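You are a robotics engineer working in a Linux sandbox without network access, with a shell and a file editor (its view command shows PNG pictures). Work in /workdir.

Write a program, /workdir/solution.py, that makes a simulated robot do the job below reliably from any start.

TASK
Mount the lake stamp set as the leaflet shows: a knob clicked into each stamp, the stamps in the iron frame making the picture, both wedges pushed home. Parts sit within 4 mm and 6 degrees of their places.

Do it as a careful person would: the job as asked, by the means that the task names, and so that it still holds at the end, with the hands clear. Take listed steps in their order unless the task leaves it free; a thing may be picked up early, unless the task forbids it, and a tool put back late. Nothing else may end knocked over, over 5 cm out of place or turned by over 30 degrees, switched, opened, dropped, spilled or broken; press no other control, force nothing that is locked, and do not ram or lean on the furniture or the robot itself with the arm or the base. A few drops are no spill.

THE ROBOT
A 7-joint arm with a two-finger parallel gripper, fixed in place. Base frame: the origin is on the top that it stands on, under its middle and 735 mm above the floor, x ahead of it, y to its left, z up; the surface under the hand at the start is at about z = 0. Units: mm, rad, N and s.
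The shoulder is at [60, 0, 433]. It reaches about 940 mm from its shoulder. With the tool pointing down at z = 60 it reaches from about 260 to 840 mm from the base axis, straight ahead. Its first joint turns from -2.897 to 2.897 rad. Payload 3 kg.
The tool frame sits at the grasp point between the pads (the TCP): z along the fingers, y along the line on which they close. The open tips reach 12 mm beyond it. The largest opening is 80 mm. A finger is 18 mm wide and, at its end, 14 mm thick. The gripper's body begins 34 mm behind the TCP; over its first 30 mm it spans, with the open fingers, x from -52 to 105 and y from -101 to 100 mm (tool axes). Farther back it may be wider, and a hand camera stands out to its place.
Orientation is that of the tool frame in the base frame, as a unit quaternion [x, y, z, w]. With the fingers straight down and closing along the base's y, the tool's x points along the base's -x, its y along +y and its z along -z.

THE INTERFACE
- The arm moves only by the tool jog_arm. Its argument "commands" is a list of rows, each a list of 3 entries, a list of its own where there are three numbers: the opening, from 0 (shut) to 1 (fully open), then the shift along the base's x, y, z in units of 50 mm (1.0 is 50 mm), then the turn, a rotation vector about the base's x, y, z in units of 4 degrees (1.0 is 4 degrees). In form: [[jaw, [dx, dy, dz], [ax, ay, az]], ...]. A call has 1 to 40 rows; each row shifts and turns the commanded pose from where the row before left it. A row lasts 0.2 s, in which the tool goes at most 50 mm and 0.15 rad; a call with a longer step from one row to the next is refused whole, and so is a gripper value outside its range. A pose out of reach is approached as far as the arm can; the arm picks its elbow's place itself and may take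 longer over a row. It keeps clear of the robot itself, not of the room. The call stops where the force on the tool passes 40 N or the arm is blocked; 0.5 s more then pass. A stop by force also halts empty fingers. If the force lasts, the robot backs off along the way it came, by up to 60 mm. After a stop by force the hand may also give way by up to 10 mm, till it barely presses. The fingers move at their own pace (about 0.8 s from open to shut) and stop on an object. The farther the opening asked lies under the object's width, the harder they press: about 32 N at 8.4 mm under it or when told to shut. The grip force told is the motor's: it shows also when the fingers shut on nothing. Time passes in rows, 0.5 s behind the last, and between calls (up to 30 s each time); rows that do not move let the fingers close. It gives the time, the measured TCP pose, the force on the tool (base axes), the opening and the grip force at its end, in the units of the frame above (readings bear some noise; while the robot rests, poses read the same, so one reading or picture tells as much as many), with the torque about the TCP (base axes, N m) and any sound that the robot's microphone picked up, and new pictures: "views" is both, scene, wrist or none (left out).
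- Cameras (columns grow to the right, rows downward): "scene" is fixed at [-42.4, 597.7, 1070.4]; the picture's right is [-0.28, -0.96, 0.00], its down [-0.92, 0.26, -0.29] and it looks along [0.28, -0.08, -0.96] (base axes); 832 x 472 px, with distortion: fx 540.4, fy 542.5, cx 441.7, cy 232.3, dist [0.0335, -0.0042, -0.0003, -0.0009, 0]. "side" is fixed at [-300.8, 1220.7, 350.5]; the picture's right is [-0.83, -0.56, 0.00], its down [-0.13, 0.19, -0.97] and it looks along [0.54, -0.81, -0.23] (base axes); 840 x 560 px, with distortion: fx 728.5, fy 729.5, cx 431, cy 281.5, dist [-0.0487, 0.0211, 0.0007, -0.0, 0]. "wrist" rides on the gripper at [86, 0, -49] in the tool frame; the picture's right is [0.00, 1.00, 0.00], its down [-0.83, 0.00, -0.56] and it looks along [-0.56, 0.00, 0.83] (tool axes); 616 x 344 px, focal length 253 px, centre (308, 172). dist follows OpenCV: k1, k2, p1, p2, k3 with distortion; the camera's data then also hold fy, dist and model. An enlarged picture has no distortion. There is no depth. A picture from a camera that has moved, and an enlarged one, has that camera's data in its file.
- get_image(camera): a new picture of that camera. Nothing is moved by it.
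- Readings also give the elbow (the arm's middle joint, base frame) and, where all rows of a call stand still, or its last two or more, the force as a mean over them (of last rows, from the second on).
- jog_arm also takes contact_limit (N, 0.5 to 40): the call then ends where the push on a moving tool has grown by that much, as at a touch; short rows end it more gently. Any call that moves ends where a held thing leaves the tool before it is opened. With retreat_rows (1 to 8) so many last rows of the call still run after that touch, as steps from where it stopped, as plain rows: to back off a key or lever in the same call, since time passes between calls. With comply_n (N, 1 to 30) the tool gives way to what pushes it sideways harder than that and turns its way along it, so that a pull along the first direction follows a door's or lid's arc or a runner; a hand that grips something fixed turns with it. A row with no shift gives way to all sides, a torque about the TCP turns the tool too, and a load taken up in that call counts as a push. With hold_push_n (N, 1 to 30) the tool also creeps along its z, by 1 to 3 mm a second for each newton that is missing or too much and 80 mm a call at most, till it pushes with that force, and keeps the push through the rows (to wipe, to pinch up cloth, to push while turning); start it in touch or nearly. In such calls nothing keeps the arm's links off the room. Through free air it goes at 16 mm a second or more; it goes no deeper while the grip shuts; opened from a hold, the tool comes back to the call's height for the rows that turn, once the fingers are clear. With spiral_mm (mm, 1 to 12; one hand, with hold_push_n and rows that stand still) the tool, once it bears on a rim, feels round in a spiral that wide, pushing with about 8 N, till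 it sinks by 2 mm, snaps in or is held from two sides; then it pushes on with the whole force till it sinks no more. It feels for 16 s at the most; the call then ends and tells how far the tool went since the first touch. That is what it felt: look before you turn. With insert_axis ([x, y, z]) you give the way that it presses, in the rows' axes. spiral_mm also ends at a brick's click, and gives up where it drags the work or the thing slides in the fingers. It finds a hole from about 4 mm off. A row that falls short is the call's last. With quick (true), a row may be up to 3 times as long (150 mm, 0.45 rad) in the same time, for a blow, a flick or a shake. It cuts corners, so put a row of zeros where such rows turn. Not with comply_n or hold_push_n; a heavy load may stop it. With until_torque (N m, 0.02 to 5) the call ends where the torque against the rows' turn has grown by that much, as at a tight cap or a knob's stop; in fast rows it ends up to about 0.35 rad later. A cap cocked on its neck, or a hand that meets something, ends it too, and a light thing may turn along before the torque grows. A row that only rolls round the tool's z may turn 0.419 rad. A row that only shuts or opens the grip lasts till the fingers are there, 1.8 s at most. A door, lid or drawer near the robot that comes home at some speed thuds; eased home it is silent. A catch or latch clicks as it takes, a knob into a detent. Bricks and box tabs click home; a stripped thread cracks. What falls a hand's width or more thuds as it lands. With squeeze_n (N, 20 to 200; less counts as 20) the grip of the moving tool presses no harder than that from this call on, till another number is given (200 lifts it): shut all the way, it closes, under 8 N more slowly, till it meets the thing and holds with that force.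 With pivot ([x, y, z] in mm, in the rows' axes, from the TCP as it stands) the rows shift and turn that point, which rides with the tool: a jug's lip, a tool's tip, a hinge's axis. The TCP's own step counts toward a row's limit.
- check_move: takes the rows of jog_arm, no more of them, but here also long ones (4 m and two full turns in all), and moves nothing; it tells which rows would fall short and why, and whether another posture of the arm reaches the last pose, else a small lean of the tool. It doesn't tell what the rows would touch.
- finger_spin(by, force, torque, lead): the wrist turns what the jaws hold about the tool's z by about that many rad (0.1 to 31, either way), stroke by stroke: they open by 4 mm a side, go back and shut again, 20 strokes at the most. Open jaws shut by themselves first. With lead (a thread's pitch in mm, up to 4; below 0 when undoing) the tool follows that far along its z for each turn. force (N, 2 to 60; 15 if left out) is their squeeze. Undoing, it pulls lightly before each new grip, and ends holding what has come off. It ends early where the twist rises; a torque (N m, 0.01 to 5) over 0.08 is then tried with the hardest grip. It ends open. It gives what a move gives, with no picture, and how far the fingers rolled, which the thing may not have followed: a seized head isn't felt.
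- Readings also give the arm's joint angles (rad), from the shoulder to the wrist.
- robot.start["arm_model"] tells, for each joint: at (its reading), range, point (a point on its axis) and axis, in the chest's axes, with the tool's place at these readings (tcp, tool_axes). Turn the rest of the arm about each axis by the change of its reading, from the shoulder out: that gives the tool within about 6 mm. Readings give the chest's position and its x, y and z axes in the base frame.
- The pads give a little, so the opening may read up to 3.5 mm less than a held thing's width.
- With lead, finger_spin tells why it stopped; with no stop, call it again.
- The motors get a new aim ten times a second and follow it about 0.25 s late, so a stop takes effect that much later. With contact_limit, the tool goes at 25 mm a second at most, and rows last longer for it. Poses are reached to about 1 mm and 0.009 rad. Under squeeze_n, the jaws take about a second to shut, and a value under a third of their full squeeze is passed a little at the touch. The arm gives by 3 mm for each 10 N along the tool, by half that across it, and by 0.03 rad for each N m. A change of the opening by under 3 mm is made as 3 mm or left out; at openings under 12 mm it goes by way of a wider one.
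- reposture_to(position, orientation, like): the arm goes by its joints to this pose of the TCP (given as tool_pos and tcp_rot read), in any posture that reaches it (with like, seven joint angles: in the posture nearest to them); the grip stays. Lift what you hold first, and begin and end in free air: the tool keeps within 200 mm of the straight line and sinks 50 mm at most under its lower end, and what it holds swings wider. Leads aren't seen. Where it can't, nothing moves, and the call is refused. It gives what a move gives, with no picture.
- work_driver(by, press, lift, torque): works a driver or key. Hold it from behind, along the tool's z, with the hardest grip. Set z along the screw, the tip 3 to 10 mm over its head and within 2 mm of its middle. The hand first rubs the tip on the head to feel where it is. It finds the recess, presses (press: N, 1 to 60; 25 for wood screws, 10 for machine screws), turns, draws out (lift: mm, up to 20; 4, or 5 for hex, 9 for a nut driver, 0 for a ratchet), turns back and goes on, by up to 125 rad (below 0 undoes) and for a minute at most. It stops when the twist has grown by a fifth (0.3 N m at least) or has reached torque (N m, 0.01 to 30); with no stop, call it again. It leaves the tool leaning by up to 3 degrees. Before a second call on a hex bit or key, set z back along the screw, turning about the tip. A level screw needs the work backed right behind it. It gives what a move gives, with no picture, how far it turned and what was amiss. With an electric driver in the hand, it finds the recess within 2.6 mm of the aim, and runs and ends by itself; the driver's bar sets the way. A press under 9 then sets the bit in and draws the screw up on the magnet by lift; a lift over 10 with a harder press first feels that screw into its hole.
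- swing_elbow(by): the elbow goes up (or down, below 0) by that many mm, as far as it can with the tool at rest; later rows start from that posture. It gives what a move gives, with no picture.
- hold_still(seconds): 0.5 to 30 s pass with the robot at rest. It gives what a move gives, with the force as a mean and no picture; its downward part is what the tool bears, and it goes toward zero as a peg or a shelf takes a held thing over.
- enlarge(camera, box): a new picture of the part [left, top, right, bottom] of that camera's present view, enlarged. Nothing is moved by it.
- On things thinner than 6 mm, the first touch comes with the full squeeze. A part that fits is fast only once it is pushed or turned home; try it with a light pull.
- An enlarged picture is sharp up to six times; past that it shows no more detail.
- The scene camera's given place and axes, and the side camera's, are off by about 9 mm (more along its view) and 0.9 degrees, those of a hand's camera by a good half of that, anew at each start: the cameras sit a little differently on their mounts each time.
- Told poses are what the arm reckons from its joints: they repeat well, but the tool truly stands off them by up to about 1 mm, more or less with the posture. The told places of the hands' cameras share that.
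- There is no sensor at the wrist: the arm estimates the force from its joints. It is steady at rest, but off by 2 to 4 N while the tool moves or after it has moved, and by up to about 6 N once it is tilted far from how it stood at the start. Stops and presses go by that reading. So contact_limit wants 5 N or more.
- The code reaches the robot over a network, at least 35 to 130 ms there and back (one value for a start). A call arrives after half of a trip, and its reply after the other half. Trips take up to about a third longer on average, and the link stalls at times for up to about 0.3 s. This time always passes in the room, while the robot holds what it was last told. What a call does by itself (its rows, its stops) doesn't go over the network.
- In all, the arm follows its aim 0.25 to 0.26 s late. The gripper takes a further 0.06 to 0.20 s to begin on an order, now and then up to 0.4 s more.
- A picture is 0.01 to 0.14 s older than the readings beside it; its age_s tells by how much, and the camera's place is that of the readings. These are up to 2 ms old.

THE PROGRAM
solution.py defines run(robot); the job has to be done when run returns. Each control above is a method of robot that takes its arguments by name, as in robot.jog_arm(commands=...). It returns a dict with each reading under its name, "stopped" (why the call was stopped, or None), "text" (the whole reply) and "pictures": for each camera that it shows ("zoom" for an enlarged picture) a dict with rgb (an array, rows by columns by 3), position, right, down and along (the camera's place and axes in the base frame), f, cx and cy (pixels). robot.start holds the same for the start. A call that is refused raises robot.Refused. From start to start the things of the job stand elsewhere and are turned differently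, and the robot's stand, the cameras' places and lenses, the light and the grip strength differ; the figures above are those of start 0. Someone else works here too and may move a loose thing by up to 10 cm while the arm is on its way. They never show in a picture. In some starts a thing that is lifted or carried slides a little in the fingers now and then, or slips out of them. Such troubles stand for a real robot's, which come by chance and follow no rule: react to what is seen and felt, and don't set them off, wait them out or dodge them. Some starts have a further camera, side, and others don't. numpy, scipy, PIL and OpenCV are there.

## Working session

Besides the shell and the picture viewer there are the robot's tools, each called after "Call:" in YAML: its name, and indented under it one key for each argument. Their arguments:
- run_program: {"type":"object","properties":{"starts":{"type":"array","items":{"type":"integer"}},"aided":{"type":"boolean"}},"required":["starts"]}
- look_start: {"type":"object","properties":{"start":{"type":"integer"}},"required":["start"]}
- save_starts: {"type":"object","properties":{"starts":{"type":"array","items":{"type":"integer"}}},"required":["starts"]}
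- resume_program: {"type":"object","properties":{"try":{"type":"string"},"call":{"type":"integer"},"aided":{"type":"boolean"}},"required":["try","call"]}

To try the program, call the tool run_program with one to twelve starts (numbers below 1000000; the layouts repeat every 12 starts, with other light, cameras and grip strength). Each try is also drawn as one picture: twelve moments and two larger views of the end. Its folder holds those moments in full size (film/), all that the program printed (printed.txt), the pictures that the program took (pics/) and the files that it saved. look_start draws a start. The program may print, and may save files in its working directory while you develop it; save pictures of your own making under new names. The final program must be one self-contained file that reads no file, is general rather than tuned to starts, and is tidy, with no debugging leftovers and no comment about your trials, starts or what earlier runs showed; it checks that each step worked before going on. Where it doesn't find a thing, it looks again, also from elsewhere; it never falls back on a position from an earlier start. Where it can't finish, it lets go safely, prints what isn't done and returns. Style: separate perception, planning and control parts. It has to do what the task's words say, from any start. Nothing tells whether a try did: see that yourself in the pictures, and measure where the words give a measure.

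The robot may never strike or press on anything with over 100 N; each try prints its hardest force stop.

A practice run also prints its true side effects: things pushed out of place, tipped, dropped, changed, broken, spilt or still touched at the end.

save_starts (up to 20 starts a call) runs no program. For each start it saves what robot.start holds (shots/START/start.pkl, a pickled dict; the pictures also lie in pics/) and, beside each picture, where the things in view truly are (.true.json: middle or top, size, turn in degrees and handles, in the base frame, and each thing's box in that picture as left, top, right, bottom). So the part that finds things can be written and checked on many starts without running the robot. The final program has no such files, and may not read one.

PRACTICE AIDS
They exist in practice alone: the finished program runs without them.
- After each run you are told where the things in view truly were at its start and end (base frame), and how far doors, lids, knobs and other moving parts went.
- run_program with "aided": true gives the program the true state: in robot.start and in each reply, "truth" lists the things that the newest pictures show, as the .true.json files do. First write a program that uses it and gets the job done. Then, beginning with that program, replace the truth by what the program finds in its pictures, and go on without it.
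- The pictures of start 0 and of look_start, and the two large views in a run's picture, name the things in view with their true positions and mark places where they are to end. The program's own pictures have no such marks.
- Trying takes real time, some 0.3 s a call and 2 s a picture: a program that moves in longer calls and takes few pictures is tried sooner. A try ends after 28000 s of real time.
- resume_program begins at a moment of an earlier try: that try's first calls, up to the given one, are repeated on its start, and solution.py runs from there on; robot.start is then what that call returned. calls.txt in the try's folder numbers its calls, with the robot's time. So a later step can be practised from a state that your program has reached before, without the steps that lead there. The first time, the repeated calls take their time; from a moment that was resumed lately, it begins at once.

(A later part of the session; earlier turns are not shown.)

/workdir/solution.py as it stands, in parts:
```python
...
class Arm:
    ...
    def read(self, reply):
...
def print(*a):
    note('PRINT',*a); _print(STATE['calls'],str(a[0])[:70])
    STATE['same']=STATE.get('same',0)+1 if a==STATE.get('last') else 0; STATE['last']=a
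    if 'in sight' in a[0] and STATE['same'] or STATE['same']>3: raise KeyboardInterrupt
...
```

```bash
cd /workdir; cat dev/build.py; cat src/00_head.py src/10_kit.py; cut -c1-130 src/12_picture.py | head -30
```

```text
import glob,sys,os
os.chdir('/workdir')
src=''.join(open(f).read() for f in sorted(glob.glob('src/*.py'))).rstrip()+'\n'
open('dev/sol.py','w').write(src)
if len(sys.argv)>1:
    open('solution.py','w').write(src+''.join('\n\n'+open('dev/'+a).read() for a in sys.argv[1:] if a!='final'))
"""Mount the lake stamp set in the order of its leaflet.

Row by row from the back, three stamps go into the iron frame and a knob is clicked into each;
then the short wedge and the long wedge are pushed home. A lying knob is first stood in a rack,
so that it can be taken from above. Lengths are in mm and angles in degrees, but for the arm's
joints. Poses are 4 x 4 matrices in the base frame unless their name or comment tells otherwise.
"""
import base64
import collections
import functools
import itertools
from dataclasses import dataclass, replace

import cv2
import numpy as np
from scipy.optimize import least_squares
from scipy.spatial.transform import Rotation


class Setback(Exception):
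    """A step has not worked; the job looks again and tries anew."""


# ======================================================================================
# Geometry
# ======================================================================================

def shift(x=0.0, y=0.0, z=0.0):
    pose = np.eye(4)
    pose[:3, 3] = x, y, z
    return pose


def turn(x=0.0, y=0.0, z=0.0):
    """The pose that turns by this rotation vector."""
    pose = np.eye(4)
    pose[:3, :3] = Rotation.from_rotvec([x, y, z], degrees=True).as_matrix()
    return pose


def nudge(step):
    """The pose for a shift (first three numbers) and a rotation vector (last three)."""
    return shift(*step[:3]) @ turn(*step[3:])


def moved(pose, offset):
    """The pose shifted along the base's axes."""
    return shift(*offset) @ pose


def inverse(pose):
    return np.linalg.inv(pose)


def place(pose, points):
    """Points moved by a pose; a stack of poses gives a stack of point sets."""
    points = np.asarray(points, float)
    if points.ndim == 1:
        return pose[..., :3, :3] @ points + pose[..., :3, 3]
    return points @ np.swapaxes(pose[..., :3, :3], -1, -2) + pose[..., None, :3, 3]


def origin(pose):
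    return pose[..., :3, 3]


def length(vectors):
    return np.linalg.norm(vectors, axis=-1)


def unit(vectors):
    return vectors / np.maximum(length(vectors), 1e-9)[..., None]


def turn_between(start, end):
    """The rotation vector, in base axes, that takes one pose to another."""
    change = end[..., :3, :3] @ np.swapaxes(start[..., :3, :3], -1, -2)
    return Rotation.from_matrix(change).as_rotvec(degrees=True)


def separation(first, second):
    """How far apart two poses are; a degree counts as a mm."""
    return length(origin(first) - origin(second)) + length(turn_between(first, second))


def heading(vector):
    return np.degrees(np.arctan2(vector[..., 1], vector[..., 0]))


def wrapped(angle):
    return (angle + 180) % 360 - 180


def tilt_of(pose):
    """How far the pose's z axis is from pointing up."""
    return np.degrees(np.arccos(np.clip(pose[..., 2, 2], -1, 1)))


def box(low, high):
    """A box, as the matrix that maps the cube from -1 to 1 on it."""
    low, high = np.array(low, float), np.array(high, float)
    return shift(*(low + high) / 2) @ np.diag([*np.abs(high - low) / 2, 1])


def slab(x, y, width, depth, top, bottom=0.0):
    return box((x - width / 2, y - depth / 2, bottom), (x + width / 2, y + depth / 2, top))


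def corners(boxes):
    return place(boxes, list(itertools.product((-1, 1), repeat=3)))


def gaps(first, second):
    """The least distance that parts two boxes, pair by pair; below 0 where they overlap."""
    ours, theirs = np.swapaxes(first[:, :3, :3], 1, 2), np.swapaxes(second[:, :3, :3], 1, 2)
    edges = np.concatenate([ours, theirs], 1)
    crossed = np.cross(ours[:, :, None], theirs[:, None]).reshape(-1, 9, 3)
    axes = unit(np.concatenate([edges, crossed], 1))
    apart = np.abs(axes @ (origin(first) - origin(second))[..., None])[..., 0]
    spread = np.abs(axes @ np.swapaxes(edges, 1, 2)).sum(2)
    return np.where(length(axes) > 0.5, apart - spread, -np.inf).max(1)


def clearance(bodies, obstacles, ample=20.0):
    """How near each body (a row of boxes) comes to the obstacles, up to an ample distance."""
    ours, theirs = np.abs(bodies[..., :3, :3]).sum(-1), np.abs(obstacles[:, :3, :3]).sum(-1)
    apart = np.abs(origin(bodies)[:, :, None] - origin(obstacles)) - ours[:, :, None] - theirs
    body, part, obstacle = np.nonzero(apart.max(-1) < ample)
    nearest = np.full(len(bodies), float(ample))
    np.minimum.at(nearest, body, gaps(bodies[body, part], obstacles[obstacle]))
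    return nearest


def lathe(profile, sides=20):
    """Points on a body of revolution about z, from (height, radius) pairs."""
    angles = np.linspace(0, 2 * np.pi, sides, endpoint=False)
    return np.array([(r * np.cos(a), r * np.sin(a), z) for z, r in profile for a in angles])


DOWN = turn(y=180)
NO_BOXES = np.zeros((0, 4, 4))


# ======================================================================================
# The kit
# Its axes: origin on the table under the iron frame's middle, x to the picture's right,
# y towards the leaflet. The frame can slide on the mat; its axes start out as the kit's.
# ======================================================================================

MAT_SIZE, MAT_TOP = (680, 330), 6.0
FRAME_OUTER, FRAME_INNER, FRAME_MOUTH = (188.5, 142.3), (168.5, 122.5), (172.2, 125.8)
FRAME_TOP, FRAME_FLOOR, BRASS_WIDTH = 26.0, 11.0, 60.4
RACK_TOP, STAND_TOP = 18.0, 20.0
RACKS = [slab(230, 60, 178, 24, RACK_TOP), slab(-215, 125, 228, 24, RACK_TOP)]
RACK_HOLES = [(155 + 50 * i, 60, RACK_TOP) for i in range(4)] + \
             [(-115 - 50 * i, 125, RACK_TOP) for i in range(5)]
WEDGE_STANDS = [slab(215, 128, 126, 22, STAND_TOP), slab(0, -122, 181, 22, STAND_TOP)]
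FRAME_WALLS = np.array([slab(side * 89.25, 0, 10, 142.5, FRAME_TOP) for side in (-1, 1)] +
                       [slab(0, side * 66.25, 188.5, 10, FRAME_TOP) for side in (-1, 1)])
FRAME_ROOM = slab(0, 0, *FRAME_OUTER, 80)
ROOM_WALL = slab(0, 440, 2400, 110, 1200)
FIXTURES = np.array([*RACKS, *WEDGE_STANDS, ROOM_WALL])
GROUND = np.array([slab(0, 0, 4000, 4000, 0, -200), slab(0, 0, *MAT_SIZE, MAT_TOP, -200),
                   slab(0, 0, *FRAME_INNER, FRAME_FLOOR, -200)])

# The leaflet stands behind the mat. Its axes: origin at the middle of its foot, z up its face.
LEAFLET_WIDTH, LEAFLET_LEAN = 420.0, turn(x=-27.7)
LEAFLET_REST = shift(0, 182, 0) @ LEAFLET_LEAN
LEAFLET = box((-LEAFLET_WIDTH / 2 - 2, -1, -10), (LEAFLET_WIDTH / 2 + 2, 150, 310))

# A stamp's axes: origin at its hole, in the top face; x and y as in the picture.
STAMP_HEIGHT = 20.0
STAMP_ROWS = [(35, {"treetop": 63, "cloud": 41, "bird": 53}),
              (45, {"trunk": 49, "hillside": 71, "peak": 37}),
              (31, {"ripple": 43, "shore": 67, "bay": 47})]

# A knob's axes: origin at the tip of its peg, z towards its head.
KNOB_LENGTH, KNOB_PEG, KNOB_HEAD, KNOB_WIDTH = 41.0, 10.0, 33.0, 17.0
KNOB_PROFILE = [(0, 2.5), (1.3, 3.75), (9.9, 3.75), (10, 6), (13, 6), (19, 5), (27, 8.5), (38.5, 8.5),
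                (40.3, 7), (41, 4.5)]
KNOB_SLOPE, KNOB_LYING_HEIGHT = 9.0, 7.4  # of its axis and its middle, as it lies on peg and head
SEATED = shift(z=-KNOB_PEG)  # a knob in the axes of the hole that it stands in

# A wedge's axes: origin under the middle of its blade, x along it, z up its handle.
WEDGE_THICKNESS, WEDGE_BLADE, WEDGE_HEIGHT, WEDGE_HANDLE = 8.0, 24.0, 66.0, 28.0


@dataclass(eq=False)
class Design:
    """What a part is like, and its pose in the frame's axes once it is mounted."""
    name: str
    kind: str
    size: tuple
    boxes: np.ndarray
    hulls: list  # the points of each of its convex parts
    painted: list  # the same for what has its one strong colour: of a stamp, the red rubber
    home: np.ndarray = None

    @property
    def title(self):
        return self.kind if self.name == self.kind else f"{self.name} {self.kind}"


def stamp_designs():
    designs, back = {}, FRAME_INNER[1] / 2 - 0.5
    for depth, row in STAMP_ROWS:
        left = -FRAME_INNER[0] / 2 + 0.5
        for name, width in row.items():
            home = shift(left + width / 2, back - depth / 2, FRAME_FLOOR + STAMP_HEIGHT)
            boxes = np.array([slab(0, 0, width, depth, 0, -STAMP_HEIGHT)])
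            rubber = corners(np.array([slab(0, 0, width - 3, depth - 3, 1 - STAMP_HEIGHT, -STAMP_HEIGHT)]))
            designs[name] = Design(name, "stamp", (width, depth), boxes, corners(boxes), rubber, home)
            left += width + 1
        back -= depth + 1
    return designs


def wedge_design(name, span, home):
    boxes = np.array([slab(0, 0, span, WEDGE_THICKNESS, WEDGE_BLADE),
                      slab(0, 0, WEDGE_HANDLE, WEDGE_THICKNESS, WEDGE_HEIGHT, WEDGE_BLADE)])
    return Design(name, "wedge", (span, WEDGE_THICKNESS), boxes, corners(boxes), corners(boxes), home)


STAMPS = stamp_designs()
KNOB_HULLS = [lathe(KNOB_PROFILE[:3]), lathe(KNOB_PROFILE[3:6]), lathe(KNOB_PROFILE[5:])]
KNOB_BOXES = np.array([slab(0, 0, 7.5, 7.5, 10), slab(0, 0, 12, 12, 23, 10), slab(0, 0, 17, 17, 41, 23)])
KNOB = Design("knob", "knob", (KNOB_WIDTH, KNOB_WIDTH), KNOB_BOXES, KNOB_HULLS, KNOB_HULLS)
WEDGES = {"short": wedge_design("short", 112, shift(80, 4.2, FRAME_FLOOR) @ turn(z=90)),
          "long": wedge_design("long", 167, shift(0, -57, FRAME_FLOOR))}
WEDGE_RESTS = {"short": shift(215, 128, MAT_TOP), "long": shift(0, -122, MAT_TOP)}


@dataclass(eq=False)
class Thing:
    """A part where it was last seen, and how well it matched the pictures there."""
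    design: Design
    pose: np.ndarray
    match: float = 0.0
    inspected: bool = False  # seen from close by
    knobbed: bool = False  # of a stamp: its knob has clicked in

    @property
    def boxes(self):
        own = self.pose @ self.design.boxes
        return np.concatenate([own, self.knob.boxes]) if self.knobbed else own

    @property
    def knob(self):
        return Thing(KNOB, self.pose @ SEATED)

    @property
    def hulls(self):
        return [place(self.pose, hull) for hull in self.design.hulls]

    @property
    def painted(self):
        return [place(self.pose, hull) for hull in self.design.painted]

    @property
    def middle(self):
        points = corners(self.design.boxes).reshape(-1, 3)
        return place(self.pose, (points.min(0) + points.max(0)) / 2)


def ground_height(kit, point):
    """The height of the table, the mat or the frame's floor under a point."""
    local = place(inverse(GROUND) @ inverse(kit), point)
    return max(place(kit @ top, (0, 0, 1))[2] for top in GROUND[(np.abs(local[:, :2]) < 1).all(1)])


def lying_knob(x, y, ground, yaw, slope=KNOB_SLOPE):
    """The pose of a knob whose middle lies over a point; the yaw runs from its peg to its head."""
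    height = np.interp(slope, (0, KNOB_SLOPE), (KNOB_WIDTH / 2, KNOB_LYING_HEIGHT))
    return shift(x, y, ground + height) @ turn(z=yaw) @ turn(y=90 - slope) @ shift(z=-KNOB_LENGTH / 2)


# The lake picture that the stamps make, as a JPEG with one pixel to the mm.
PICTURE = """
/9j/4AAQSkZJRgABAQAAAQABAAD/2wBDAAwICQsJCAwLCgsODQwOEh4UEhEREiUbHBYeLCcuLisnKyoxN0Y7MTRCNCorPVM+
QkhKTk9OLztWXFVMW0ZNTkv/2wBDAQ0ODhIQEiQUFCRLMisyS0tLS0tLS0tLS0tLS0tLS0tLS0tLS0tLS0tLS0tLS0tLS0tL
S0tLS0tLS0tLS0tLS0v/wAARCABvAJ0DASIAAhEBAxEB/8QAGwAAAwEBAQEBAAAAAAAAAAAAAwQFAgYBAAf/xABBEAACAQMC
AgYHBAgFBQEAAAABAgMABBESIQUxEyJBUWFxBjKBkaGxwRQjUtEzQmJywtLh8BUkQ5KiNGOCg+KT/8QAGQEAAwEBAQAAAAAA
AAAAAAAAAAECAwQF/8QAHxEAAgICAwEBAQAAAAAAAAAAAAECERIhAzFBURNh/9oADAMBAAIRAxEAPwBa66YXLAOSrDUD+E0l
bkN0aA6SSQd+2qd4hV5Uk9XTlHO2PCpqxn148FH6wwNx/f1rijtG7Kd1ciNEVwyhW1Bu+kpp2eaPWNLa91PLONq1LK9zBq2O
+ChG4PZ76T4hNDaqr3D9YAaQNyfOiKJY5LOF6Z2JDE4KnwGBQRdERrLyUYB8hz+dZhuIeIRAxkPjAbPOlp9UcXRhQMPoI8T/
AGKKvTNU6RUsZ/tYjDsdAfCqOZGN80zxW9NqrJCvSK6kB8Y057j24qfaw/ZrqDpFPRl+sMZBAG/0pzi8ct5iRUOkDWqdu4wD
8B76yklmvhNiHDHAgkGC7ucAeHb9PdVm1f7O0eol5ZWJVFG+AMA1IsY3aBYoiWuHJAXsj5DJ+NdJa8PWzR7ieTXKV68jHYDu
HcKfJduiV0fRwkXKF31OdTkDkOQqpANq5vhvHeHXd/0bTnpZGwilcL4DPf8AnXTrgCq4eKSllImbVUbI2NP9HtyqfqGDVjmo
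FdxlSFDHWClHLozMqsCy+sAeVDlZY0Z3IVVGSTyAosWILFeUhZcf4df3RtoJiZewMpGryqgwpWS4tGDWD5VustTM7OQ4jdFe
qxDgZLDPLalT0UMEeknGnB27xyz8a1xlyOkyoGpcHx7M/GtHhubc9G3U0jUpPI45/KuJUkj0MQLj7PfxzMNKf6ig+r2Ck+Pc
In4hqkjOTExVQe1efOilgX1MBIW6uTz3H02p6zlA4aWUEN+9zIx8dvjTlapolbJnBLNeGwM7t9+T6vYRjl8KMsZub6HHWDAs
T4DYUMs8geVm1MFOg47BsR8aHwaaKK5d5mbDDTgbZPPFVT2xPR0DRxPL0jIrmNMYY9VM5yT31q2tTNGgMkkhZgXbIVc/M4+l
S+KcQJcQ22kdYYA8Rgj5U5we7aK3aVlZwsqxRoBzOcn5/CiELWxSe9FvhlvFDblY1UfePy/eP9KVuIm4tOyAf5OPK5J2d+04
7QPnS9mLm7t1ghYx5GqaQZwuo6io8Tn2VWS0EaKhdtKjAVTpAHs+tbxgl0ZuRxdn6F3UHFo3muIhbo4YMD1mAPLHfXfgUozx
27BIowZCM6V227yewUrHcXV0ZZkdY0iBVdALajjfc8x7KLSG7ZW07VUDnArnZr2e0cLI8Uilc7gqfhn5VYtbmO4TMTg45jtH
mOympX0KhPiVneNei9s3RXiXHRn/AFR2gn5UxeQNxDhkkLAwtNHjB3KnxpwGvDQM4fgfolxC241Hd3skSxwHKiNsljXZkUK/
lWOFl14lYdRRuSRy2oC3sspKx2+HHMSOBj3ZpaQPY1prDLWYftRYdL0OjtK5zRXxtTsnFH5/xyRlgTGC2oLuOYolpeyzP1ot
IVNEoxgDu/vuofGpI1ksQ3WXpcnT4V5eSdFNeSLqGtVR15EE7A1yRVqmW5sS4YpuGdYhycbk7gZ/KqMkf2dpopP0bJqQjmTy
OPHlSiRaeJPBEWiWZQ6kfqkbdlNdOzW9v02HuIZORGC45EeefkK0atktsURZoJQgUBXXSw7cEe7O1I26tM0xjAwkhbblV65j
W4khjt5wEuv1+0BTnA8d6n8Dt1ZpYVbf7SVPigG/vwKtdCyY/wAM4NJcxrO+Y1frqQ41HI27DtjNGsLATXcmiQ6I2ZXlJ6qD
9kfi8eyqlzO4VLa1IWQqCznlEvf591EtZba0iEVuDIF7F3ye8nlSTFYWBrOysglsSUTYKB1if77a8aWQQmSeREVsaBFud/E7
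E+ygqiPdPc3ekDGFVfVA8e+sSs880cyt0aAbFxgKD279p+VW5WtDjTM2uJgxVSFZwMF8s2M+se7w+NOzvoCrgFDsV05zS8c8
SRgWzK+gBcljg+3toVzetGjOZI1UdpQ7D31kyskhTiE0zOY1CCLSHZmzrQjl8vnTFnxCV4YxlFePZXRcHHj4GkXmmdiyga23
LRrpBHZnJ32oCW8oOp5OjUD1VxsPgPhTsWaL0nHr+LV9zbyDO2kkEDxBNGj49LdSKkYihUg51+v7BnauehI6BAzsryLtk5+f
```

```bash
cd /workdir; cat src/60_control.py src/62_pilot.py src/80_job.py
```

```text
# ======================================================================================
# Control
# ======================================================================================

class Arm:
    """Moves the arm and the fingers, and keeps their latest readings."""

    def __init__(self, robot):
        self.robot, self.opening = robot, FULL_OPENING
        self.read(robot.start)
        self.aim = self.pose

    def read(self, reply):
        self.pose = shift(*reply["tool_pos"])
        self.pose[:3, :3] = Rotation.from_quat(reply["tcp_rot"]).as_matrix()
        self.joints = np.array(reply["joint angles"])
        self.force = np.array(reply["ft_force"])
        self.width = reply["gripper_width"]
        self.clicked = any(sound in str(reply.get("heard")) for sound in ("snap", "click"))
        self.stopped = reply["stopped"]

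    def row(self, step=np.zeros(3), twist=np.zeros(3)):
        return [self.opening / FULL_OPENING, (step / 50).tolist(), (twist / 4).tolist()]

    def rows(self, poses, stride=40.0, swing=8.0):
        """Rows from the present aim through these poses."""
        rows = []
        for last, pose in zip([self.aim, *poses], poses):
            step, twist = origin(pose) - origin(last), turn_between(last, pose)
            count = int(np.ceil(max(length(step) / stride, length(twist) / swing, 1)))
            rows += [self.row(step / count, twist / count)] * count
        return rows

    def jog(self, poses, stride=40.0, **options):
        """Goes through the poses; tells whether it was stopped on the way."""
        rows = self.rows(poses, stride) + [self.row()]
        for first in range(0, len(rows), 40):
            self.read(self.robot.jog_arm(commands=rows[first:first + 40], **options))
            if self.stopped:
                self.aim = self.pose
                if "left the tool" in self.stopped:
                    raise Setback("the part has slipped out of the fingers")
                return True
        self.aim = poses[-1]
        return False

    def move(self, *poses, stride=40.0):
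        """Goes through the poses in free air, and checks that it has come to the last."""
        stopped = self.jog(poses, stride)
        miss = length(origin(self.pose) - origin(poses[-1]))
        astray = miss > 8 or length(turn_between(self.pose, poses[-1])) > 3
        self.aim = self.pose
        if stopped or astray:
            raise Setback(f"the arm has stopped {miss:.0f} mm short")

    def feel(self, *poses, limit=8.0, stride=2.5):
        """Goes through the poses, slowly to the last, till it touches something; tells how far
        short it has stayed."""
        for pose in poses:
            stopped = self.jog([pose], stride if pose is poses[-1] else 5.0, contact_limit=limit)
            self.aim = self.pose
            if stopped:
                break
        return length(origin(self.pose) - origin(poses[-1]))

    def press(self, most):
        """Pushes down step by step up to a force or a click, and eases off; tells if it clicked."""
        for _ in range(int(most / 4)):
            if self.clicked or self.force[2] > most or self.jog([moved(self.aim, (0, 0, -1.5))]):
                break
        clicked = self.clicked
        self.jog([self.pose])
        return clicked

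    def can_follow(self, poses):
        rows = self.rows(poses, stride=1000, swing=90)
        return "would fall short" not in self.robot.check_move(commands=rows)["text"]

    def set_fingers(self, opening):
        self.opening = float(np.clip(opening, 0, FULL_OPENING))
        self.read(self.robot.jog_arm(commands=[self.row()] * 2))

    def raise_elbow(self):
        self.read(self.robot.swing_elbow(by=150))
        self.aim = self.pose

    def reposture(self, pose, joints):
        try:
            self.read(self.robot.reposture_to(
                position=origin(pose).tolist(), like=joints.tolist(),
                orientation=Rotation.from_matrix(pose[:3, :3]).as_quat().tolist()))
        except self.robot.Refused as refusal:
            raise Setback("the arm cannot change its posture") from refusal
        self.aim = self.pose

    def picture(self, camera="wrist", box=None):
        if box is None:
            return self.robot.get_image(camera=camera)["pictures"][camera]
        return self.robot.enlarge(camera=camera, box=box)["pictures"]["zoom"]


class Pilot:
    """Takes the hand through the room on planned routes."""

    HIGH = 320.0  # above everything on the table

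    def __init__(self, arm, chain, scene):
        self.arm, self.chain, self.scene = arm, chain, scene
        self.load = NO_BOXES  # what the hand holds, in the tool's axes

    @property
    def body(self):
        return np.concatenate([HAND, finger_boxes(max(self.arm.opening, self.arm.width)), self.load])

    def travel(self, goal, *onward):
        """Goes to a pose in free air, in a posture that can go on through the onward poses."""
        arm, obstacles = self.arm, self.scene.obstacles()
        for remedy in (None, self.draw_out, arm.raise_elbow, lambda: self.change_posture(goal)):
            if remedy:
                remedy()
            found = routes(self.chain, arm.pose, arm.joints, goal, self.body, obstacles)
            for route in itertools.islice(found, 2):
                if arm.can_follow([*route, *onward]):
                    arm.move(*route)
                    return
        raise Setback("the arm finds no way there")

    def draw_out(self):
        """Moves to where the arm has more freedom: off its stand, or in from full stretch."""
        arm, start = self.arm, self.arm.pose
        step = unit(origin(start)[:2]) * np.clip(480 - length(origin(start)[:2]), -130, 130)
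        for share, rise in ((1, 100), (1, 40), (0.5, 10)):
            goal = moved(start, (*share * step, min(rise, self.HIGH - start[2, 3])))
            if is_clear(np.array([start, goal]), self.body, self.scene.obstacles()) and arm.can_follow([goal]):
                return arm.move(goal)

    def change_posture(self, goal):
        """Goes by the joints, high above everything, to the usual posture: over a goal, or nearby."""
        arm = self.arm
        arm.jog([at_least(arm.pose, self.HIGH)])
        poses = at_least([goal, turn(z=heading(origin(arm.pose))) @ shift(420) @ DOWN], self.HIGH)
        for pose, joints, strain in zip(poses, *self.chain.solve(poses)):
            swing = self.chain.forward(np.linspace(arm.joints, joints, 30))[0]
            if np.isfinite(strain) and clearance(swing[:, None] @ self.body, self.scene.obstacles()).min() > 15:
                return arm.reposture(pose, joints)

    def take_viewpoint(self, poses, costs):
        """Goes to the easiest of these poses."""
        choice = easiest(self.chain, np.array(poses), np.array(costs), self.arm.joints, self.body,
                         self.scene.obstacles())
        for pose in choice[:3]:
            try:
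                return self.travel(pose)
            except Setback:
                continue
        raise Setback("the camera cannot be brought there")


# ======================================================================================
# The job
# ======================================================================================

class Job:
    """Works on the first step of the leaflet that is not done, until none is left."""

    PATIENCE = 20  # actions in a row that may pass without a further step being done

    def __init__(self, robot):
        chain, self.scene, self.arm = Chain(robot.start), Scene(), Arm(robot)
        self.pilot, self.planner = Pilot(self.arm, chain, self.scene), Planner(chain, self.scene)
        self.eyes = Eyes(self.arm, self.pilot, self.scene)
        self.hand = Hand(self.arm, self.pilot, self.eyes, self.planner)
        self.refusals = collections.Counter()  # how often the hand could not get at each part
        self.nudges = collections.Counter()  # how often each part has been pushed in the frame
        self.reviewed_for = self.set_stamp  # the action before which the frame was last found in order

    def open_steps(self):
        """The steps that are not done, in order: a name, the action and the design that it is for."""
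        mounted = [thing.design for thing in self.scene.things if self.scene.is_mounted(thing)]
        knobbed = [thing.design for thing in self.scene.things if thing.knobbed]
        steps = []
        for _, row in STAMP_ROWS:
            stamps = [STAMPS[name] for name in row]
            steps += [(stamp.title, self.set_stamp, stamp) for stamp in stamps if stamp not in mounted]
            steps += [(f"{stamp.name} knob", self.fit_knob, stamp) for stamp in stamps if stamp not in knobbed]
        return steps + [(wedge.title, self.set_wedge, wedge) for wedge in WEDGES.values() if wedge not in mounted]

    def run(self):
        fewest, idle = np.inf, 0
        while (self.open_steps() or self.reviewed_for != self.withdraw) and idle < self.PATIENCE:
            steps = self.open_steps()
            fewest, idle = (len(steps), 0) if len(steps) < fewest else (fewest, idle + 1)
            self.attempt(steps[0][0] if steps else "last look", self.advance)
        self.attempt("clearing the hand", self.withdraw)
        left = ", ".join(name for name, _, _ in self.open_steps())
        print(f"Not done: {left}." if left else "The stamp set is mounted.")

    def attempt(self, name, action):
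        """Runs an action. A refused call or a failed fit is a setback too: it is told, and the job goes on."""
        try:
            action()
        except Exception as setback:
            print(f"{name}: {setback}")
            self.reviewed_for = None

    def advance(self):
        """Brings the scene up to date, does one action, and looks at what has come of it."""
        if self.scene.leaflet is None:
            self.eyes.find_kit()
        self.free_hand()
        self.eyes.update()
        upcoming = [action for _, action, _ in self.open_steps()] + [self.withdraw]
        if self.reviewed_for != upcoming[0]:
            self.eyes.review_frame()
            self.eyes.update()
            self.reviewed_for = upcoming[0]
        for _, action, design in self.open_steps()[:1]:
            if not any(self.nudge(thing) for thing in self.scene.strays()):
                strays = [thing for thing in self.scene.strays() if thing.design is not design]
                self.relay(self.easiest(strays)) if strays else action(design)
        self.eyes.inspect_new()

    def free_hand(self):
        """Puts down what the hand still holds; an upright wedge goes back into its stand."""
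        hand = self.hand
        if hand.is_holding() and hand.held.design.kind == "wedge" and tilt_of(hand.held_pose) < 20:
            self.attempt("putting back", hand.stand)
        for action in (hand.lay_down, hand.lay_down, hand.let_go):
            if hand.is_holding():
                self.attempt("putting down", action)

    def withdraw(self):
        self.free_hand()
        self.arm.move(at_least(self.arm.pose, 200))

    def part(self, design):
        """The part of a design that is easiest to get at."""
        if not self.scene.all_of(design):
            self.eyes.search()
        if not self.scene.all_of(design):
            raise Setback(f"no {design.title} is in sight")
        return self.easiest(self.scene.all_of(design))

    def easiest(self, things):
        return min(things, key=lambda thing: (self.refusals[thing], self.planner.effort(thing)))

    def relay(self, thing):
        """Lays a part where it has room all round; with no fair grasp, pushes it out of its corner."""
        pick = self.planner.relay_pick(thing)
        poor = pick is None or thing.design is KNOB and pick.cost > POOR_GRASP
        if poor and (stroke := self.planner.stroke(thing, self.planner.slides_out(thing))):
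            return self.hand.shove(thing, *stroke)
        if pick is None:
            thing.inspected = False
            self.refusals[thing] += 1
            raise Setback(f"the hand cannot get at the {thing.design.title}")
        self.hand.take(thing, pick)
        self.hand.lay_down()

    def nudge(self, thing):
        """Pushes a part that is nearly in its place the rest of the way; tells whether it could try."""
        if self.nudges[thing] >= 3:
            return False
        stamp, stroke = self.scene.stamp_under(thing), self.planner.stroke(thing, self.planner.slides_home(thing))
        if stamp or stroke:
            self.nudges[thing] += 1
            self.reviewed_for = None
            self.hand.press_knob(stamp, thing) if stamp else self.hand.shove(thing, *stroke)
        return bool(stamp or stroke)

    def fetch(self, thing, goals):
        """Takes a part if it can go straight to one of the goals; else moves it, and tells so."""
        pick = self.planner.direct_pick(thing, goals)
        self.hand.take(thing, pick) if pick else self.relay(thing)
        return pick is not None

    def set_stamp(self, design):
        stamp, goals = self.part(design), self.planner.stamp_goals(design)
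        if self.fetch(stamp, goals):
            self.hand.set_stamp(goals)

    def upright(self, design):
        """A knob or a wedge that stands so that it can be taken from above, if that is reached."""
        thing = self.part(design)
        if tilt_of(thing.pose) > 20:
            if not self.fetch(thing, self.planner.rack_goals(thing)):
                return None
            self.hand.stand()
        return thing

    def fit_knob(self, design):
        stamp, knob = self.part(design), self.upright(KNOB)
        if knob and self.fetch(knob, self.planner.knob_goals(stamp)):
            self.hand.click_knob(stamp)

    def set_wedge(self, design):
        wedge, goals = self.part(design), self.planner.wedge_goals(design)
        if not self.planner.direct_pick(wedge, goals):
            wedge = self.upright(design)
        if wedge and self.fetch(wedge, goals):
            self.hand.set_wedge(goals)


def run(robot):
    Job(robot).run()
```

```bash
cd /workdir; cat src/64_eyes.py src/66_hand.py
```

```text
class Eyes:
    """Takes the hand's camera to where it is needed, and keeps the scene up to date."""

    STATIONS = [(-320, 70), (0, 70), (320, 70), (320, -210), (0, -210), (-320, -210)]
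    FURTHER = [(-160, 110), (160, 110), (-160, -90), (160, -90), (-470, 170), (470, 170), (-470, -100),
               (470, -100), (-300, -370), (0, -370), (-330, 260), (330, 260)]

    def __init__(self, arm, pilot, scene):
        self.arm, self.pilot, self.scene = arm, pilot, scene
        self.camera, self.unfound = CAMERA, []
        self.doubted = np.zeros(3)  # where the last look before a grip has failed

    def picture(self, target, half):
        """The wrist picture, enlarged to reach this far round a point."""
        whole = View(self.arm.robot.start["pictures"]["wrist"], self.arm.pose @ self.camera)
        reach = whole.size * min(0.5, half * whole.scale(target) / whole.size[1])
        middle = np.clip(whole.project(target), reach, whole.size - reach)
        return self.arm.picture(box=[int(edge) for edge in (*(middle - reach), *(middle + reach))])

    def screened(self, picture):
        """A picture just taken, with the fingers and the fixtures that hide a part of it."""
        screens = [self.arm.pose @ finger_boxes(self.arm.width), self.scene.fixtures()]
        return View(picture, self.arm.pose @ self.camera, np.concatenate(screens))

    def view(self, thing):
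        """What the hand's camera shows round a part."""
        return self.screened(self.picture(thing.middle, max(40, 0.55 * thing.design.size[0] + 12)))

    def aim(self, points, distance, obstacles, earlier=(), sides=()):
        """Brings the camera to where it sees these points: from another place than earlier views,
        and from one of these sides, of which the first is best."""
        target, kit_yaw = np.mean(points, axis=0), heading(self.scene.kit[:3, 0])
        stances = list(itertools.product((0, 80), range(0, 360, 30), (-25, -10, 5, 20, 35, 50)))
        poses = np.array([looking_at(target, distance + more, kit_yaw + yaw, pitch)
                          for more, yaw, pitch in stances])
        cameras = poses @ CAMERA
        costs = np.array([more / 60 + abs(pitch - 15) / 40 for more, _, pitch in stances])
        costs += [4 * hidden(origin(camera), points, obstacles).mean() for camera in cameras]
        for view in earlier:
            costs += 6 * ramp(length(cameras[:, :3, 2] - view.pose[:3, 2]), 0.65, 0.2)
        if len(sides):
            costs += np.min([rank + 12 * ramp(-cameras[:, :3, 2] @ side, 0.7, 0.2)
                             for rank, side in enumerate(sides)], axis=0)
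        self.pilot.take_viewpoint(poses, costs)

    def overview(self, spot, earlier=()):
        """A wide view round a point of the kit's plan."""
        area = [(spot[0] + x, spot[1] + y, 25) for x in (-60, 0, 60) for y in (-60, 0, 60)]
        self.arm.set_fingers(FULL_OPENING)
        self.aim(place(self.scene.kit, area), 340, self.scene.fixtures(), earlier)
        return self.screened(self.arm.picture())

    def spot_kit(self):
        """The kit's rough pose from above; if need be, the hand goes aside and looks as well."""
        for bearing in (None, 0, -60, 80):
            if bearing is not None:
                self.pilot.travel(turn(z=bearing) @ shift(400, 0, 400) @ DOWN)
            for camera in ("scene", "wrist"):
                kit, score = spot_kit(View(self.arm.picture(camera)))
                if score > 0.45:
                    return kit
        raise Setback("the iron frame is not in sight")

    def find_kit(self):
        """Spots the kit, then measures it and the hand camera's mount from close by."""
        kit = self.spot_kit()
        self.scene.kit = self.scene.frame = kit
        top, shots, wholes = place(kit, (0, 0, FRAME_TOP)), [], []
        self.arm.set_fingers(FULL_OPENING)
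        for yaw, pitch, distance in ((90, 34, 260), (90, 0, 200), (180, 5, 230), (270, 0, 200),
                                     (0, 5, 230), (90, 30, 170)):
            yaws = heading(kit[:3, 0]) + yaw + np.array([0, -20, 20])
            self.pilot.take_viewpoint([looking_at(top, distance, yaw, pitch) for yaw in yaws], [0, 0.5, 0.5])
            shots.append((self.picture(top, 115), self.arm.pose))
            wholes.append(self.arm.picture())
        steady = dict(wholes[0], rgb=np.median([picture["rgb"] for picture in wholes], axis=0))
        fits = [fit_frame(shots, steady, kit, depth) for depth in (-16, -8, 0, 8, 16)]
        kit, camera, share = max(fits, key=lambda fit: fit[2])
        if share < 0.72:
            raise Setback("the iron frame's edges are not clear")
        self.scene.kit, self.scene.frame, self.camera = kit, kit, camera
        self.scene.leaflet = fit_leaflet([self.overview((x, 130)) for x in (-230, 0, 230)], kit)
        self.scene.things = [Thing(WEDGES[name], kit @ rest) for name, rest in WEDGE_RESTS.items()]

    def review_frame(self):
        """Measures the frame anew, since it can slide, and the parts in it."""
        scene, top, views = self.scene, place(self.scene.frame, (0, 0, FRAME_TOP)), []
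        rim = place(scene.frame, rim_points(*FRAME_OUTER, spacing=60)[0]) + (0, 0, 1)
        self.arm.set_fingers(FULL_OPENING)
        for _ in range(2):
            self.aim(rim, 220, scene.obstacles(), views)
            views.append(self.screened(self.picture(top, 115)))
        frame = follow_frame(views, scene.frame)
        if frame is not None and separation(frame, scene.frame) > 1.2:
            scene.follow(frame)
        for thing in filter(scene.is_mounted, scene.things):
            found = fit_part(views, thing, LEVEL, shift(*thing.middle), scene.neighbours(thing))
            thing.inspected = found.match > GOOD_MATCH[thing.design.kind] and separation(found.pose, thing.pose) < 2.5
        self.inspect_new()

    def update(self):
        """Inspects what is in doubt, and searches if more is missing than was left unfound."""
        self.inspect_new()
        if self.scene.missing() != self.unfound:
            self.search()

    def search(self):
        """Looks for the missing parts, first round the hand, and inspects what it finds."""
        scene, earlier, self.scene.mirages = self.scene, {}, []
        here = tuple(place(inverse(scene.kit), origin(self.arm.pose))[:2])
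        stations = sorted(self.STATIONS, key=lambda spot: length(np.subtract(spot, here)))
        for spot in [here] * (3 if len(scene.missing()) < 3 else 0) + stations + self.FURTHER + stations:
            if not scene.missing():
                break
            try:
                view = self.overview(spot, earlier.setdefault(spot, []))
            except Setback:
                continue
            earlier[spot].append(view)
            middle = place(scene.kit, (*spot, MAT_TOP))
            scene.note_parts(view, middle, 240)
            if spot == here or len(earlier) >= len(stations) or not scene.missing():
                self.inspect_new()
                for design in scene.missing():
                    scene.note_toppled(view, middle, 200, design)
                self.inspect_new()
        self.unfound = scene.missing()

    def inspect_new(self):
        """Inspects the parts that were only sighted or have been touched, the nearest first."""
        while new := [thing for thing in self.scene.things if not thing.inspected]:
            self.inspect(min(new, key=lambda thing: length(thing.middle - origin(self.arm.pose))))

    def close_views(self, thing, sides):
        """Views of a part from two places, as far as they can be reached, and from one of these sides."""
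        views, points = [], corners(thing.pose @ thing.design.boxes).reshape(-1, 3)
        points = thing.middle + 0.6 * (points - thing.middle) + (0, 0, 4)
        for _ in range(2):
            try:
                self.aim(points, max(170, 1.3 * thing.design.size[0]), self.scene.obstacles(thing), views, sides)
            except Setback:
                break
            views.append(self.view(thing))
            sides = [side for side in sides if side @ views[0].pose[:3, 2] < 0]
        return views

    def inspect(self, thing):
        """Measures a part from close by; a stamp on its edge from its other side too, if need be."""
        sides = [thing.pose[:3, 2], -thing.pose[:3, 2]] if thing.design.kind == "stamp" else []
        views = self.close_views(thing, sides)
        found = self.best_fit(views, thing)
        if views and sides and abs(tilt_of(thing.pose) - 90) < 45 and not self.scene.is_credible(found):
            unseen = [side for side in sides if side @ views[0].pose[:3, 2] > 0]
            found = self.best_fit(self.close_views(thing, unseen), thing)
        self.accept(thing, found)

    def best_fit(self, views, thing):
        if not views:
            return replace(thing, match=0.0)
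        scene, others = self.scene, self.scene.neighbours(thing)
        found = fit_part(views, thing, (6, 6, 4, 12, 12, 12), shift(*thing.middle), others)
        if scene.credit(found) < SURE_MATCH:
            found = max([found, *self.other_fits(views, thing, others)], key=scene.credit)
        return settled(views, found, scene.kit, others)

    def other_fits(self, views, thing, others):
        """What else the views may show: the part in another attitude, or for red a missing part."""
        if thing.knobbed:
            guesses = guess_stamps(views[0], origin(thing.pose) + 3 * plan_grid(5), [thing.design], LEANS[:1])
        elif thing.design.kind == "stamp" and views[0].facing(thing.pose) > 0:
            guesses = find_stamps(views[0], origin(thing.pose), 45, [thing.design], toppled=True)
        else:
            colour = COLOURS[thing.design.kind]
            designs = {thing.design, *[design for design in self.scene.missing() if COLOURS[design.kind] is colour]}
            seats = self.scene.seats(thing.middle) if KNOB in designs else []
            return [fit_patch(views, design, thing.middle, others) for design in designs] + \
                [fit_outline(views, seat, (2, 2, 2, 2, 2, 1), others=others) for seat in seats]
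        return [fit_stamp(views, replace(thing, pose=guess.pose), (6, 6, 6, 12, 12, 12), None, others)
                for guess in guesses[:1]]

    def accept(self, thing, found):
        """Takes over what a close look has found of a part; one that isn't there is forgotten."""
        thing.inspected = True
        if self.scene.is_credible(found):
            thing.design, thing.pose = found.design, found.pose
        elif not thing.knobbed:
            self.scene.forget(thing)
            self.scene.mirages.append(thing)

    def check(self, thing, held=None):
        """Measures a part once more, at the height and tilt known, if the hand's camera sees it.
        Of a knob or a wedge that stands up, one view from above tells only large moves. A part that
        was doubted, and then found in the same place, is left to touch."""
        view, others = self.view(thing), self.scene.neighbours(thing) + [held] * (held is not None)
        points = thing.middle + 0.6 * (np.concatenate(thing.hulls) - thing.middle) + (0, 0, 3)
        edge_on = thing.design.kind == "stamp" and abs(view.facing(thing.pose)) < 0.4
        if edge_on or held is None and view.sees(points, self.scene.obstacles(thing)).mean() < 0.6:
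            return
        found = fit_part([view], thing, (3, 3, 0.1, 0.15, 0.15, 4), shift(*thing.middle), others)
        doubt = {"stamp": 0, "knob": 3.5, "wedge": 6}[thing.design.kind] * (tilt_of(thing.pose) < 20)
        if self.scene.is_credible(found, lenience=0.1):
            thing.pose = found.pose if length(found.middle - thing.middle) > doubt else thing.pose
        elif length(thing.middle - self.doubted) > 5:
            thing.inspected, self.doubted = False, thing.middle
            raise Setback(f"the {thing.design.title} is not where it was")

    def check_held(self, stamp):
        """Sees whether a stamp has slid down or swung between the fingers; small changes are left
        to touch."""
        axes = shift(*origin(self.arm.pose)) @ turn(z=heading(self.arm.pose[:3, 1]))
        wedges = [other for other in self.scene.neighbours(stamp) if other.design.kind == "wedge"]
        found = fit_part([self.view(stamp)], stamp, (0.3, 0.12, 4, 8, 0.6, 0.6), axes, wedges)
        if found.match > 0.65 and separation(found.pose, stamp.pose) > 6:
            stamp.pose = found.pose


class Hand:
    """Takes parts, carries them and leaves them, and checks each step by touch."""

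    PROBES = [(0, 0), (2, 0), (-2, 0), (4.2, 0), (-4, 0), (0, 0), (0, 1.8), (0, -1.8), (6.2, 0)]  # for a hole

    def __init__(self, arm, pilot, eyes, planner):
        self.arm, self.pilot, self.eyes, self.planner = arm, pilot, eyes, planner
        self.scene, self.held = planner.scene, None
        self.planned, self.grasp = None, None  # the grasp as it was meant, and as it has come out
        self.up = None  # which way was up, in the tool's axes, as the part was taken

    def hold(self, thing=None, tool=None):
        """Notes that the hand, at this pose, holds a part; or that it is empty."""
        self.held, self.pilot.load = thing, NO_BOXES
        if thing is not None:
            self.grasp = replace(self.planned, hold=inverse(thing.pose) @ tool)
            self.pilot.load = inverse(tool) @ thing.boxes

    @property
    def held_pose(self):
        return self.arm.pose @ inverse(self.grasp.hold)

    def is_holding(self):
        """Whether the part that was taken is still between the fingers."""
        if self.held is not None:
            self.arm.set_fingers(0)
            if self.arm.width < 4:
                self.hold()
        return self.held is not None

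    def go_before(self, reach):
        try:
            self.pilot.travel(reach.short_by(), reach.tool)
        except Setback:
            self.planner.failures.append(reach.tool)
            raise

    def give_up(self, reach, reason):
        self.planner.failures.append(reach.tool)
        self.arm.move(reach.short_by(), stride=15)
        raise Setback(reason)

    def grip(self, thing, pick):
        """Looks at a part once more, comes down on it and shuts the fingers."""
        self.arm.set_fingers(pick.opening)
        self.go_before(pick)
        self.eyes.check(thing)
        pick, thing.inspected = pick.for_part_at(thing.pose), False
        if self.arm.feel(pick.short_by(25), pick.tool) > 2.5:
            self.give_up(pick, f"the fingers have met something at the {thing.design.title}")
        tool = self.arm.pose @ shift(y=place(inverse(self.arm.pose), origin(pick.tool))[1])
        self.arm.set_fingers(0)
        as_planned = -4.5 < self.arm.width - pick.grasp.width < 2
        if not (as_planned or thing.design is KNOB and pick.grasp.cost >= FINE_GRASP and self.arm.width > 8):
            self.arm.set_fingers(pick.opening)
            self.give_up(pick, f"the fingers have missed the {thing.design.title}")
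        if thing.design is KNOB and self.arm.width < KNOB_WIDTH:
            thing.pose = squared(thing, tool)
        self.scene.forget(thing)
        self.planned = pick.grasp if as_planned else replace(pick.grasp, width=self.arm.width + 10)
        self.up = tool[2, :3]
        self.hold(thing, tool)
        return pick

    def take(self, thing, pick):
        self.arm.move(self.grip(thing, pick).short_by(), stride=15)

    def shove(self, thing, start, end):
        """Comes down behind a part with the fingers shut, and pushes it gently."""
        self.arm.set_fingers(0)
        self.go_before(start)
        thing.inspected = False
        if self.arm.feel(start.short_by(25), start.tool) > 2.5:
            self.give_up(start, f"the fingers have met something behind the {thing.design.title}")
        self.arm.feel(end.tool, limit=7)
        self.planner.failures.append(start.tool)
        thing.pose = moved(thing.pose, 0.8 * (origin(self.arm.pose) - origin(start.tool)))
        self.arm.move(moved(self.arm.pose, start.back * APPROACH[-1]), stride=15)
        self.arm.set_fingers(FULL_OPENING)

    def best_put(self, goals, near=None):
        puts = self.planner.puts(self.held, self.grasp, goals)
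        if not puts and separation(self.planned.hold, self.grasp.hold) < 6:
            puts = [replace(put, grasp=self.grasp).for_part_at(put.part)
                    for put in self.planner.puts(self.held, self.planned, goals)]
        if not puts:
            raise Setback(f"the {self.held.design.title} cannot be put there as it is held")
        return puts[0] if near is None else min(puts, key=lambda put: put.cost + separation(put.tool, near) / 10)

    def bring(self, goals):
        """Carries the part to before the best of the goals, and sees there how a stamp is held."""
        put = self.best_put(goals)
        for _ in range(3):
            self.go_before(put)
            if self.held.design.kind != "stamp":
                return put
            self.held.pose = self.held_pose
            self.eyes.check_held(self.held)
            self.hold(self.held, self.arm.pose)
            put = self.best_put(goals, near=put.tool)
            if separation(put.short_by(), self.arm.pose) < 12:
                return put
        raise Setback(f"the {self.held.design.title} keeps sliding in the fingers")

    def release(self, put):
        """Opens the fingers and draws back."""
        self.arm.set_fingers(put.opening)
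        self.hold()
        self.arm.aim = self.arm.pose
        self.arm.move(moved(self.arm.pose, put.back * APPROACH[-1]), stride=15)

    def leave(self, put, pose):
        """Notes the part at this pose, and lets go of it."""
        self.held.pose = pose
        self.scene.things.append(self.held)
        self.release(put)

    def lay_down(self):
        """Lowers the part on a free spot till it touches, and lets go."""
        put = self.best_put(self.planner.spare_goals(self.held, self.grasp))
        self.go_before(put)
        if self.arm.feel(put.short_by(28), put.short_by(-1.0), limit=6) > 25:
            self.give_up(put, f"something lies where the {self.held.design.title} was to go")
        self.leave(put, put.part)

    def let_go(self):
        """The last resort: lowers the part where it is till it touches, and opens the fingers."""
        self.arm.feel(moved(self.arm.pose, (0, 0, -self.arm.pose[2, 3])), limit=6)
        self.arm.set_fingers(self.arm.width + 2 * RELEASE_GAP)
        self.hold()
        self.arm.move(moved(self.arm.pose, (0, 0, APPROACH[-1])), stride=15)

    def sink(self, put, depth, limit):
        """Feels for the hole under what the hand holds, lifting it between tries, and sinks it in.
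        A part that has slid in the fingers is off towards what was down as it was taken; one that
        gives way in them is not tried again."""
        across, deep = unit(np.cross(put.tool[:3, 1], (0, 0, 1))), depth - 3
        across *= np.copysign(1, across @ put.tool[:3, :3] @ self.up)
        for ahead, aside in self.PROBES:
            seat = moved(put.tool, ahead * across + aside * put.tool[:3, 1])
            short = self.arm.feel(moved(seat, put.back * (depth + 7)), seat, limit=limit, stride=1.5)
            if short < deep or self.arm.clicked:
                return
            deep = short - 3.5
            self.arm.jog([moved(self.arm.pose, put.back * 6)])
            if not depth - 3 < short < depth + 12:
                break
        self.give_up(put, f"the {self.held.design.title} has missed its hole")

    def stand(self):
        """Stands a knob in a rack, or a wedge in its stand."""
        put = self.bring(self.planner.rack_goals(self.held))
        top = self.scene.kit[2, 3] + (RACK_TOP if self.held.design is KNOB else STAND_TOP)
        self.sink(put, top - put.part[2, 3], limit=8)
        self.leave(put, put.part)

    def set_stamp(self, goals):
        """Lowers a stamp into the frame clear of its neighbours, slides it to them and lets go."""
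        put, stamp = self.bring(goals), self.held
        aside = self.scene.frame[:3, :3] @ (2, -2, 0)
        if self.arm.feel(moved(put.short_by(25), aside), moved(put.tool, aside)) > 3.5:
            self.give_up(put, f"the {stamp.design.title} has met something in the frame")
        self.arm.move(put.tool)
        floor = place(self.scene.frame, origin(stamp.design.home))[2]
        self.leave(put, moved(put.part, (0, 0, floor - put.part[2, 3])))

    def click_knob(self, stamp):
        """Pushes a knob into a stamp till it clicks; with the fingertips, if it slides in the grip."""
        put, knob = self.bring(self.planner.knob_goals(stamp)), self.held
        self.eyes.check(stamp, knob)
        put = self.best_put(self.planner.knob_goals(stamp), near=put.tool)
        self.sink(put, KNOB_PEG, limit=13)
        stamp.knobbed = self.arm.press(28)
        if stamp.knobbed:
            return self.release(put)
        self.leave(put, put.part)
        self.press_knob(stamp, knob)

    def press_knob(self, stamp, knob):
        """Presses on a knob that stands in a stamp. It is home if it clicks, or bears the push at its full depth."""
        press, knob.inspected = self.planner.knob_press(stamp, knob, self.arm.pose), False
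        if press is None:
            raise Setback(f"the fingers cannot press on the knob in the {stamp.design.title}")
        self.arm.set_fingers(0)
        self.go_before(press)
        self.arm.feel(press.short_by(12), press.tool, stride=1.5)
        stamp.knobbed = self.arm.press(30) or abs(self.arm.pose[2, 3] - press.tool[2, 3]) < 2
        if not stamp.knobbed:
            self.give_up(press, f"the knob has not clicked into the {stamp.design.title}")
        self.scene.forget(knob)
        self.arm.move(press.short_by(), stride=15)

    def set_wedge(self, goals):
        """Lowers a wedge over the frame's wall, shoves the stamps in with it and pushes it home.
        If it touches the wall on the way, it has sagged in the fingers by that much."""
        put, wedge = self.bring(goals), self.held
        along, across = put.part[:3, 0], put.part[:3, 1]
        outward = across * np.sign(across @ (origin(put.part) - origin(self.scene.frame)))
        rim = FRAME_TOP - FRAME_FLOOR + 2
        short = self.arm.feel(moved(put.short_by(35), 7 * outward), moved(put.short_by(rim), 7 * outward))
        if short > 9:
            self.give_up(put, f"the {wedge.design.title} has met something over the frame")
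        sag = short + 2 if self.arm.stopped else 0
        above = put.back * (rim + sag)
        self.arm.jog([moved(put.tool, above + 7 * outward)])
        for inward, aside in ((0, 0), (1.5, 0), (0, 2), (0, -2), (3, 0), (-2, 0), (4.5, 0)):
            seat = moved(put.tool, aside * along - inward * outward)
            self.arm.feel(moved(seat, above - outward), limit=7, stride=1.5)
            if self.arm.feel(moved(seat, above), seat, limit=12, stride=1.5) < 8 + sag:
                self.arm.press(20)
                return self.leave(put, put.part)
            self.arm.jog([moved(seat, above)])
        self.give_up(put, f"the {wedge.design.title} has not gone into its gap")
```

```bash
cd /workdir; python3 dev/build.py final; wc -l solution.py; awk 'length>118' solution.py | wc -l; grep -n "truth\|open(\|pickle\|hook\|print(" solution.py; python3 - <<'E'
import ast,re,collections
s=open('/workdir/solution.py').read()
t=ast.parse(s)
names=collections.Counter()
for n in ast.walk(t):
    if isinstance(n,ast.Name): names[n.id]+= isinstance(n.ctx,ast.Load)
    elif isinstance(n,ast.Attribute): names[n.attr]+= isinstance(n.ctx,ast.Load)
    elif isinstance(n,ast.keyword) and n.arg: names[n.arg]+=0
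defs=[]
for n in ast.walk(t):
    if isinstance(n,(ast.FunctionDef,ast.ClassDef)): defs.append(n.name)
    elif isinstance(n,ast.Name) and isinstance(n.ctx,ast.Store): defs.append(n.id)
    elif isinstance(n,ast.Attribute) and isinstance(n.ctx,ast.Store): defs.append(n.attr)
    elif isinstance(n,ast.alias): defs.append(n.asname or n.name)
print(sorted({d for d in defs if not names[d]}))
# unused args / locals per function
for f in ast.walk(t):
    if isinstance(f,ast.FunctionDef):
        loads={n.id for n in ast.walk(f) if isinstance(n,ast.Name) and isinstance(n.ctx,ast.Load)}
        st={n.id for n in ast.walk(f) if isinstance(n,ast.Name) and isinstance(n.ctx,ast.Store)}|{a.arg for a in f.args.args}
        u=st-loads-{'_','self'}
        if u: print(f.name,u)
E
```

```text
2438 solution.py
0
2329:        print(f"Not done: {left}." if left else "The stamp set is mounted.")
2336:            print(f"{name}: {setback}")
['_', '__init__']
```

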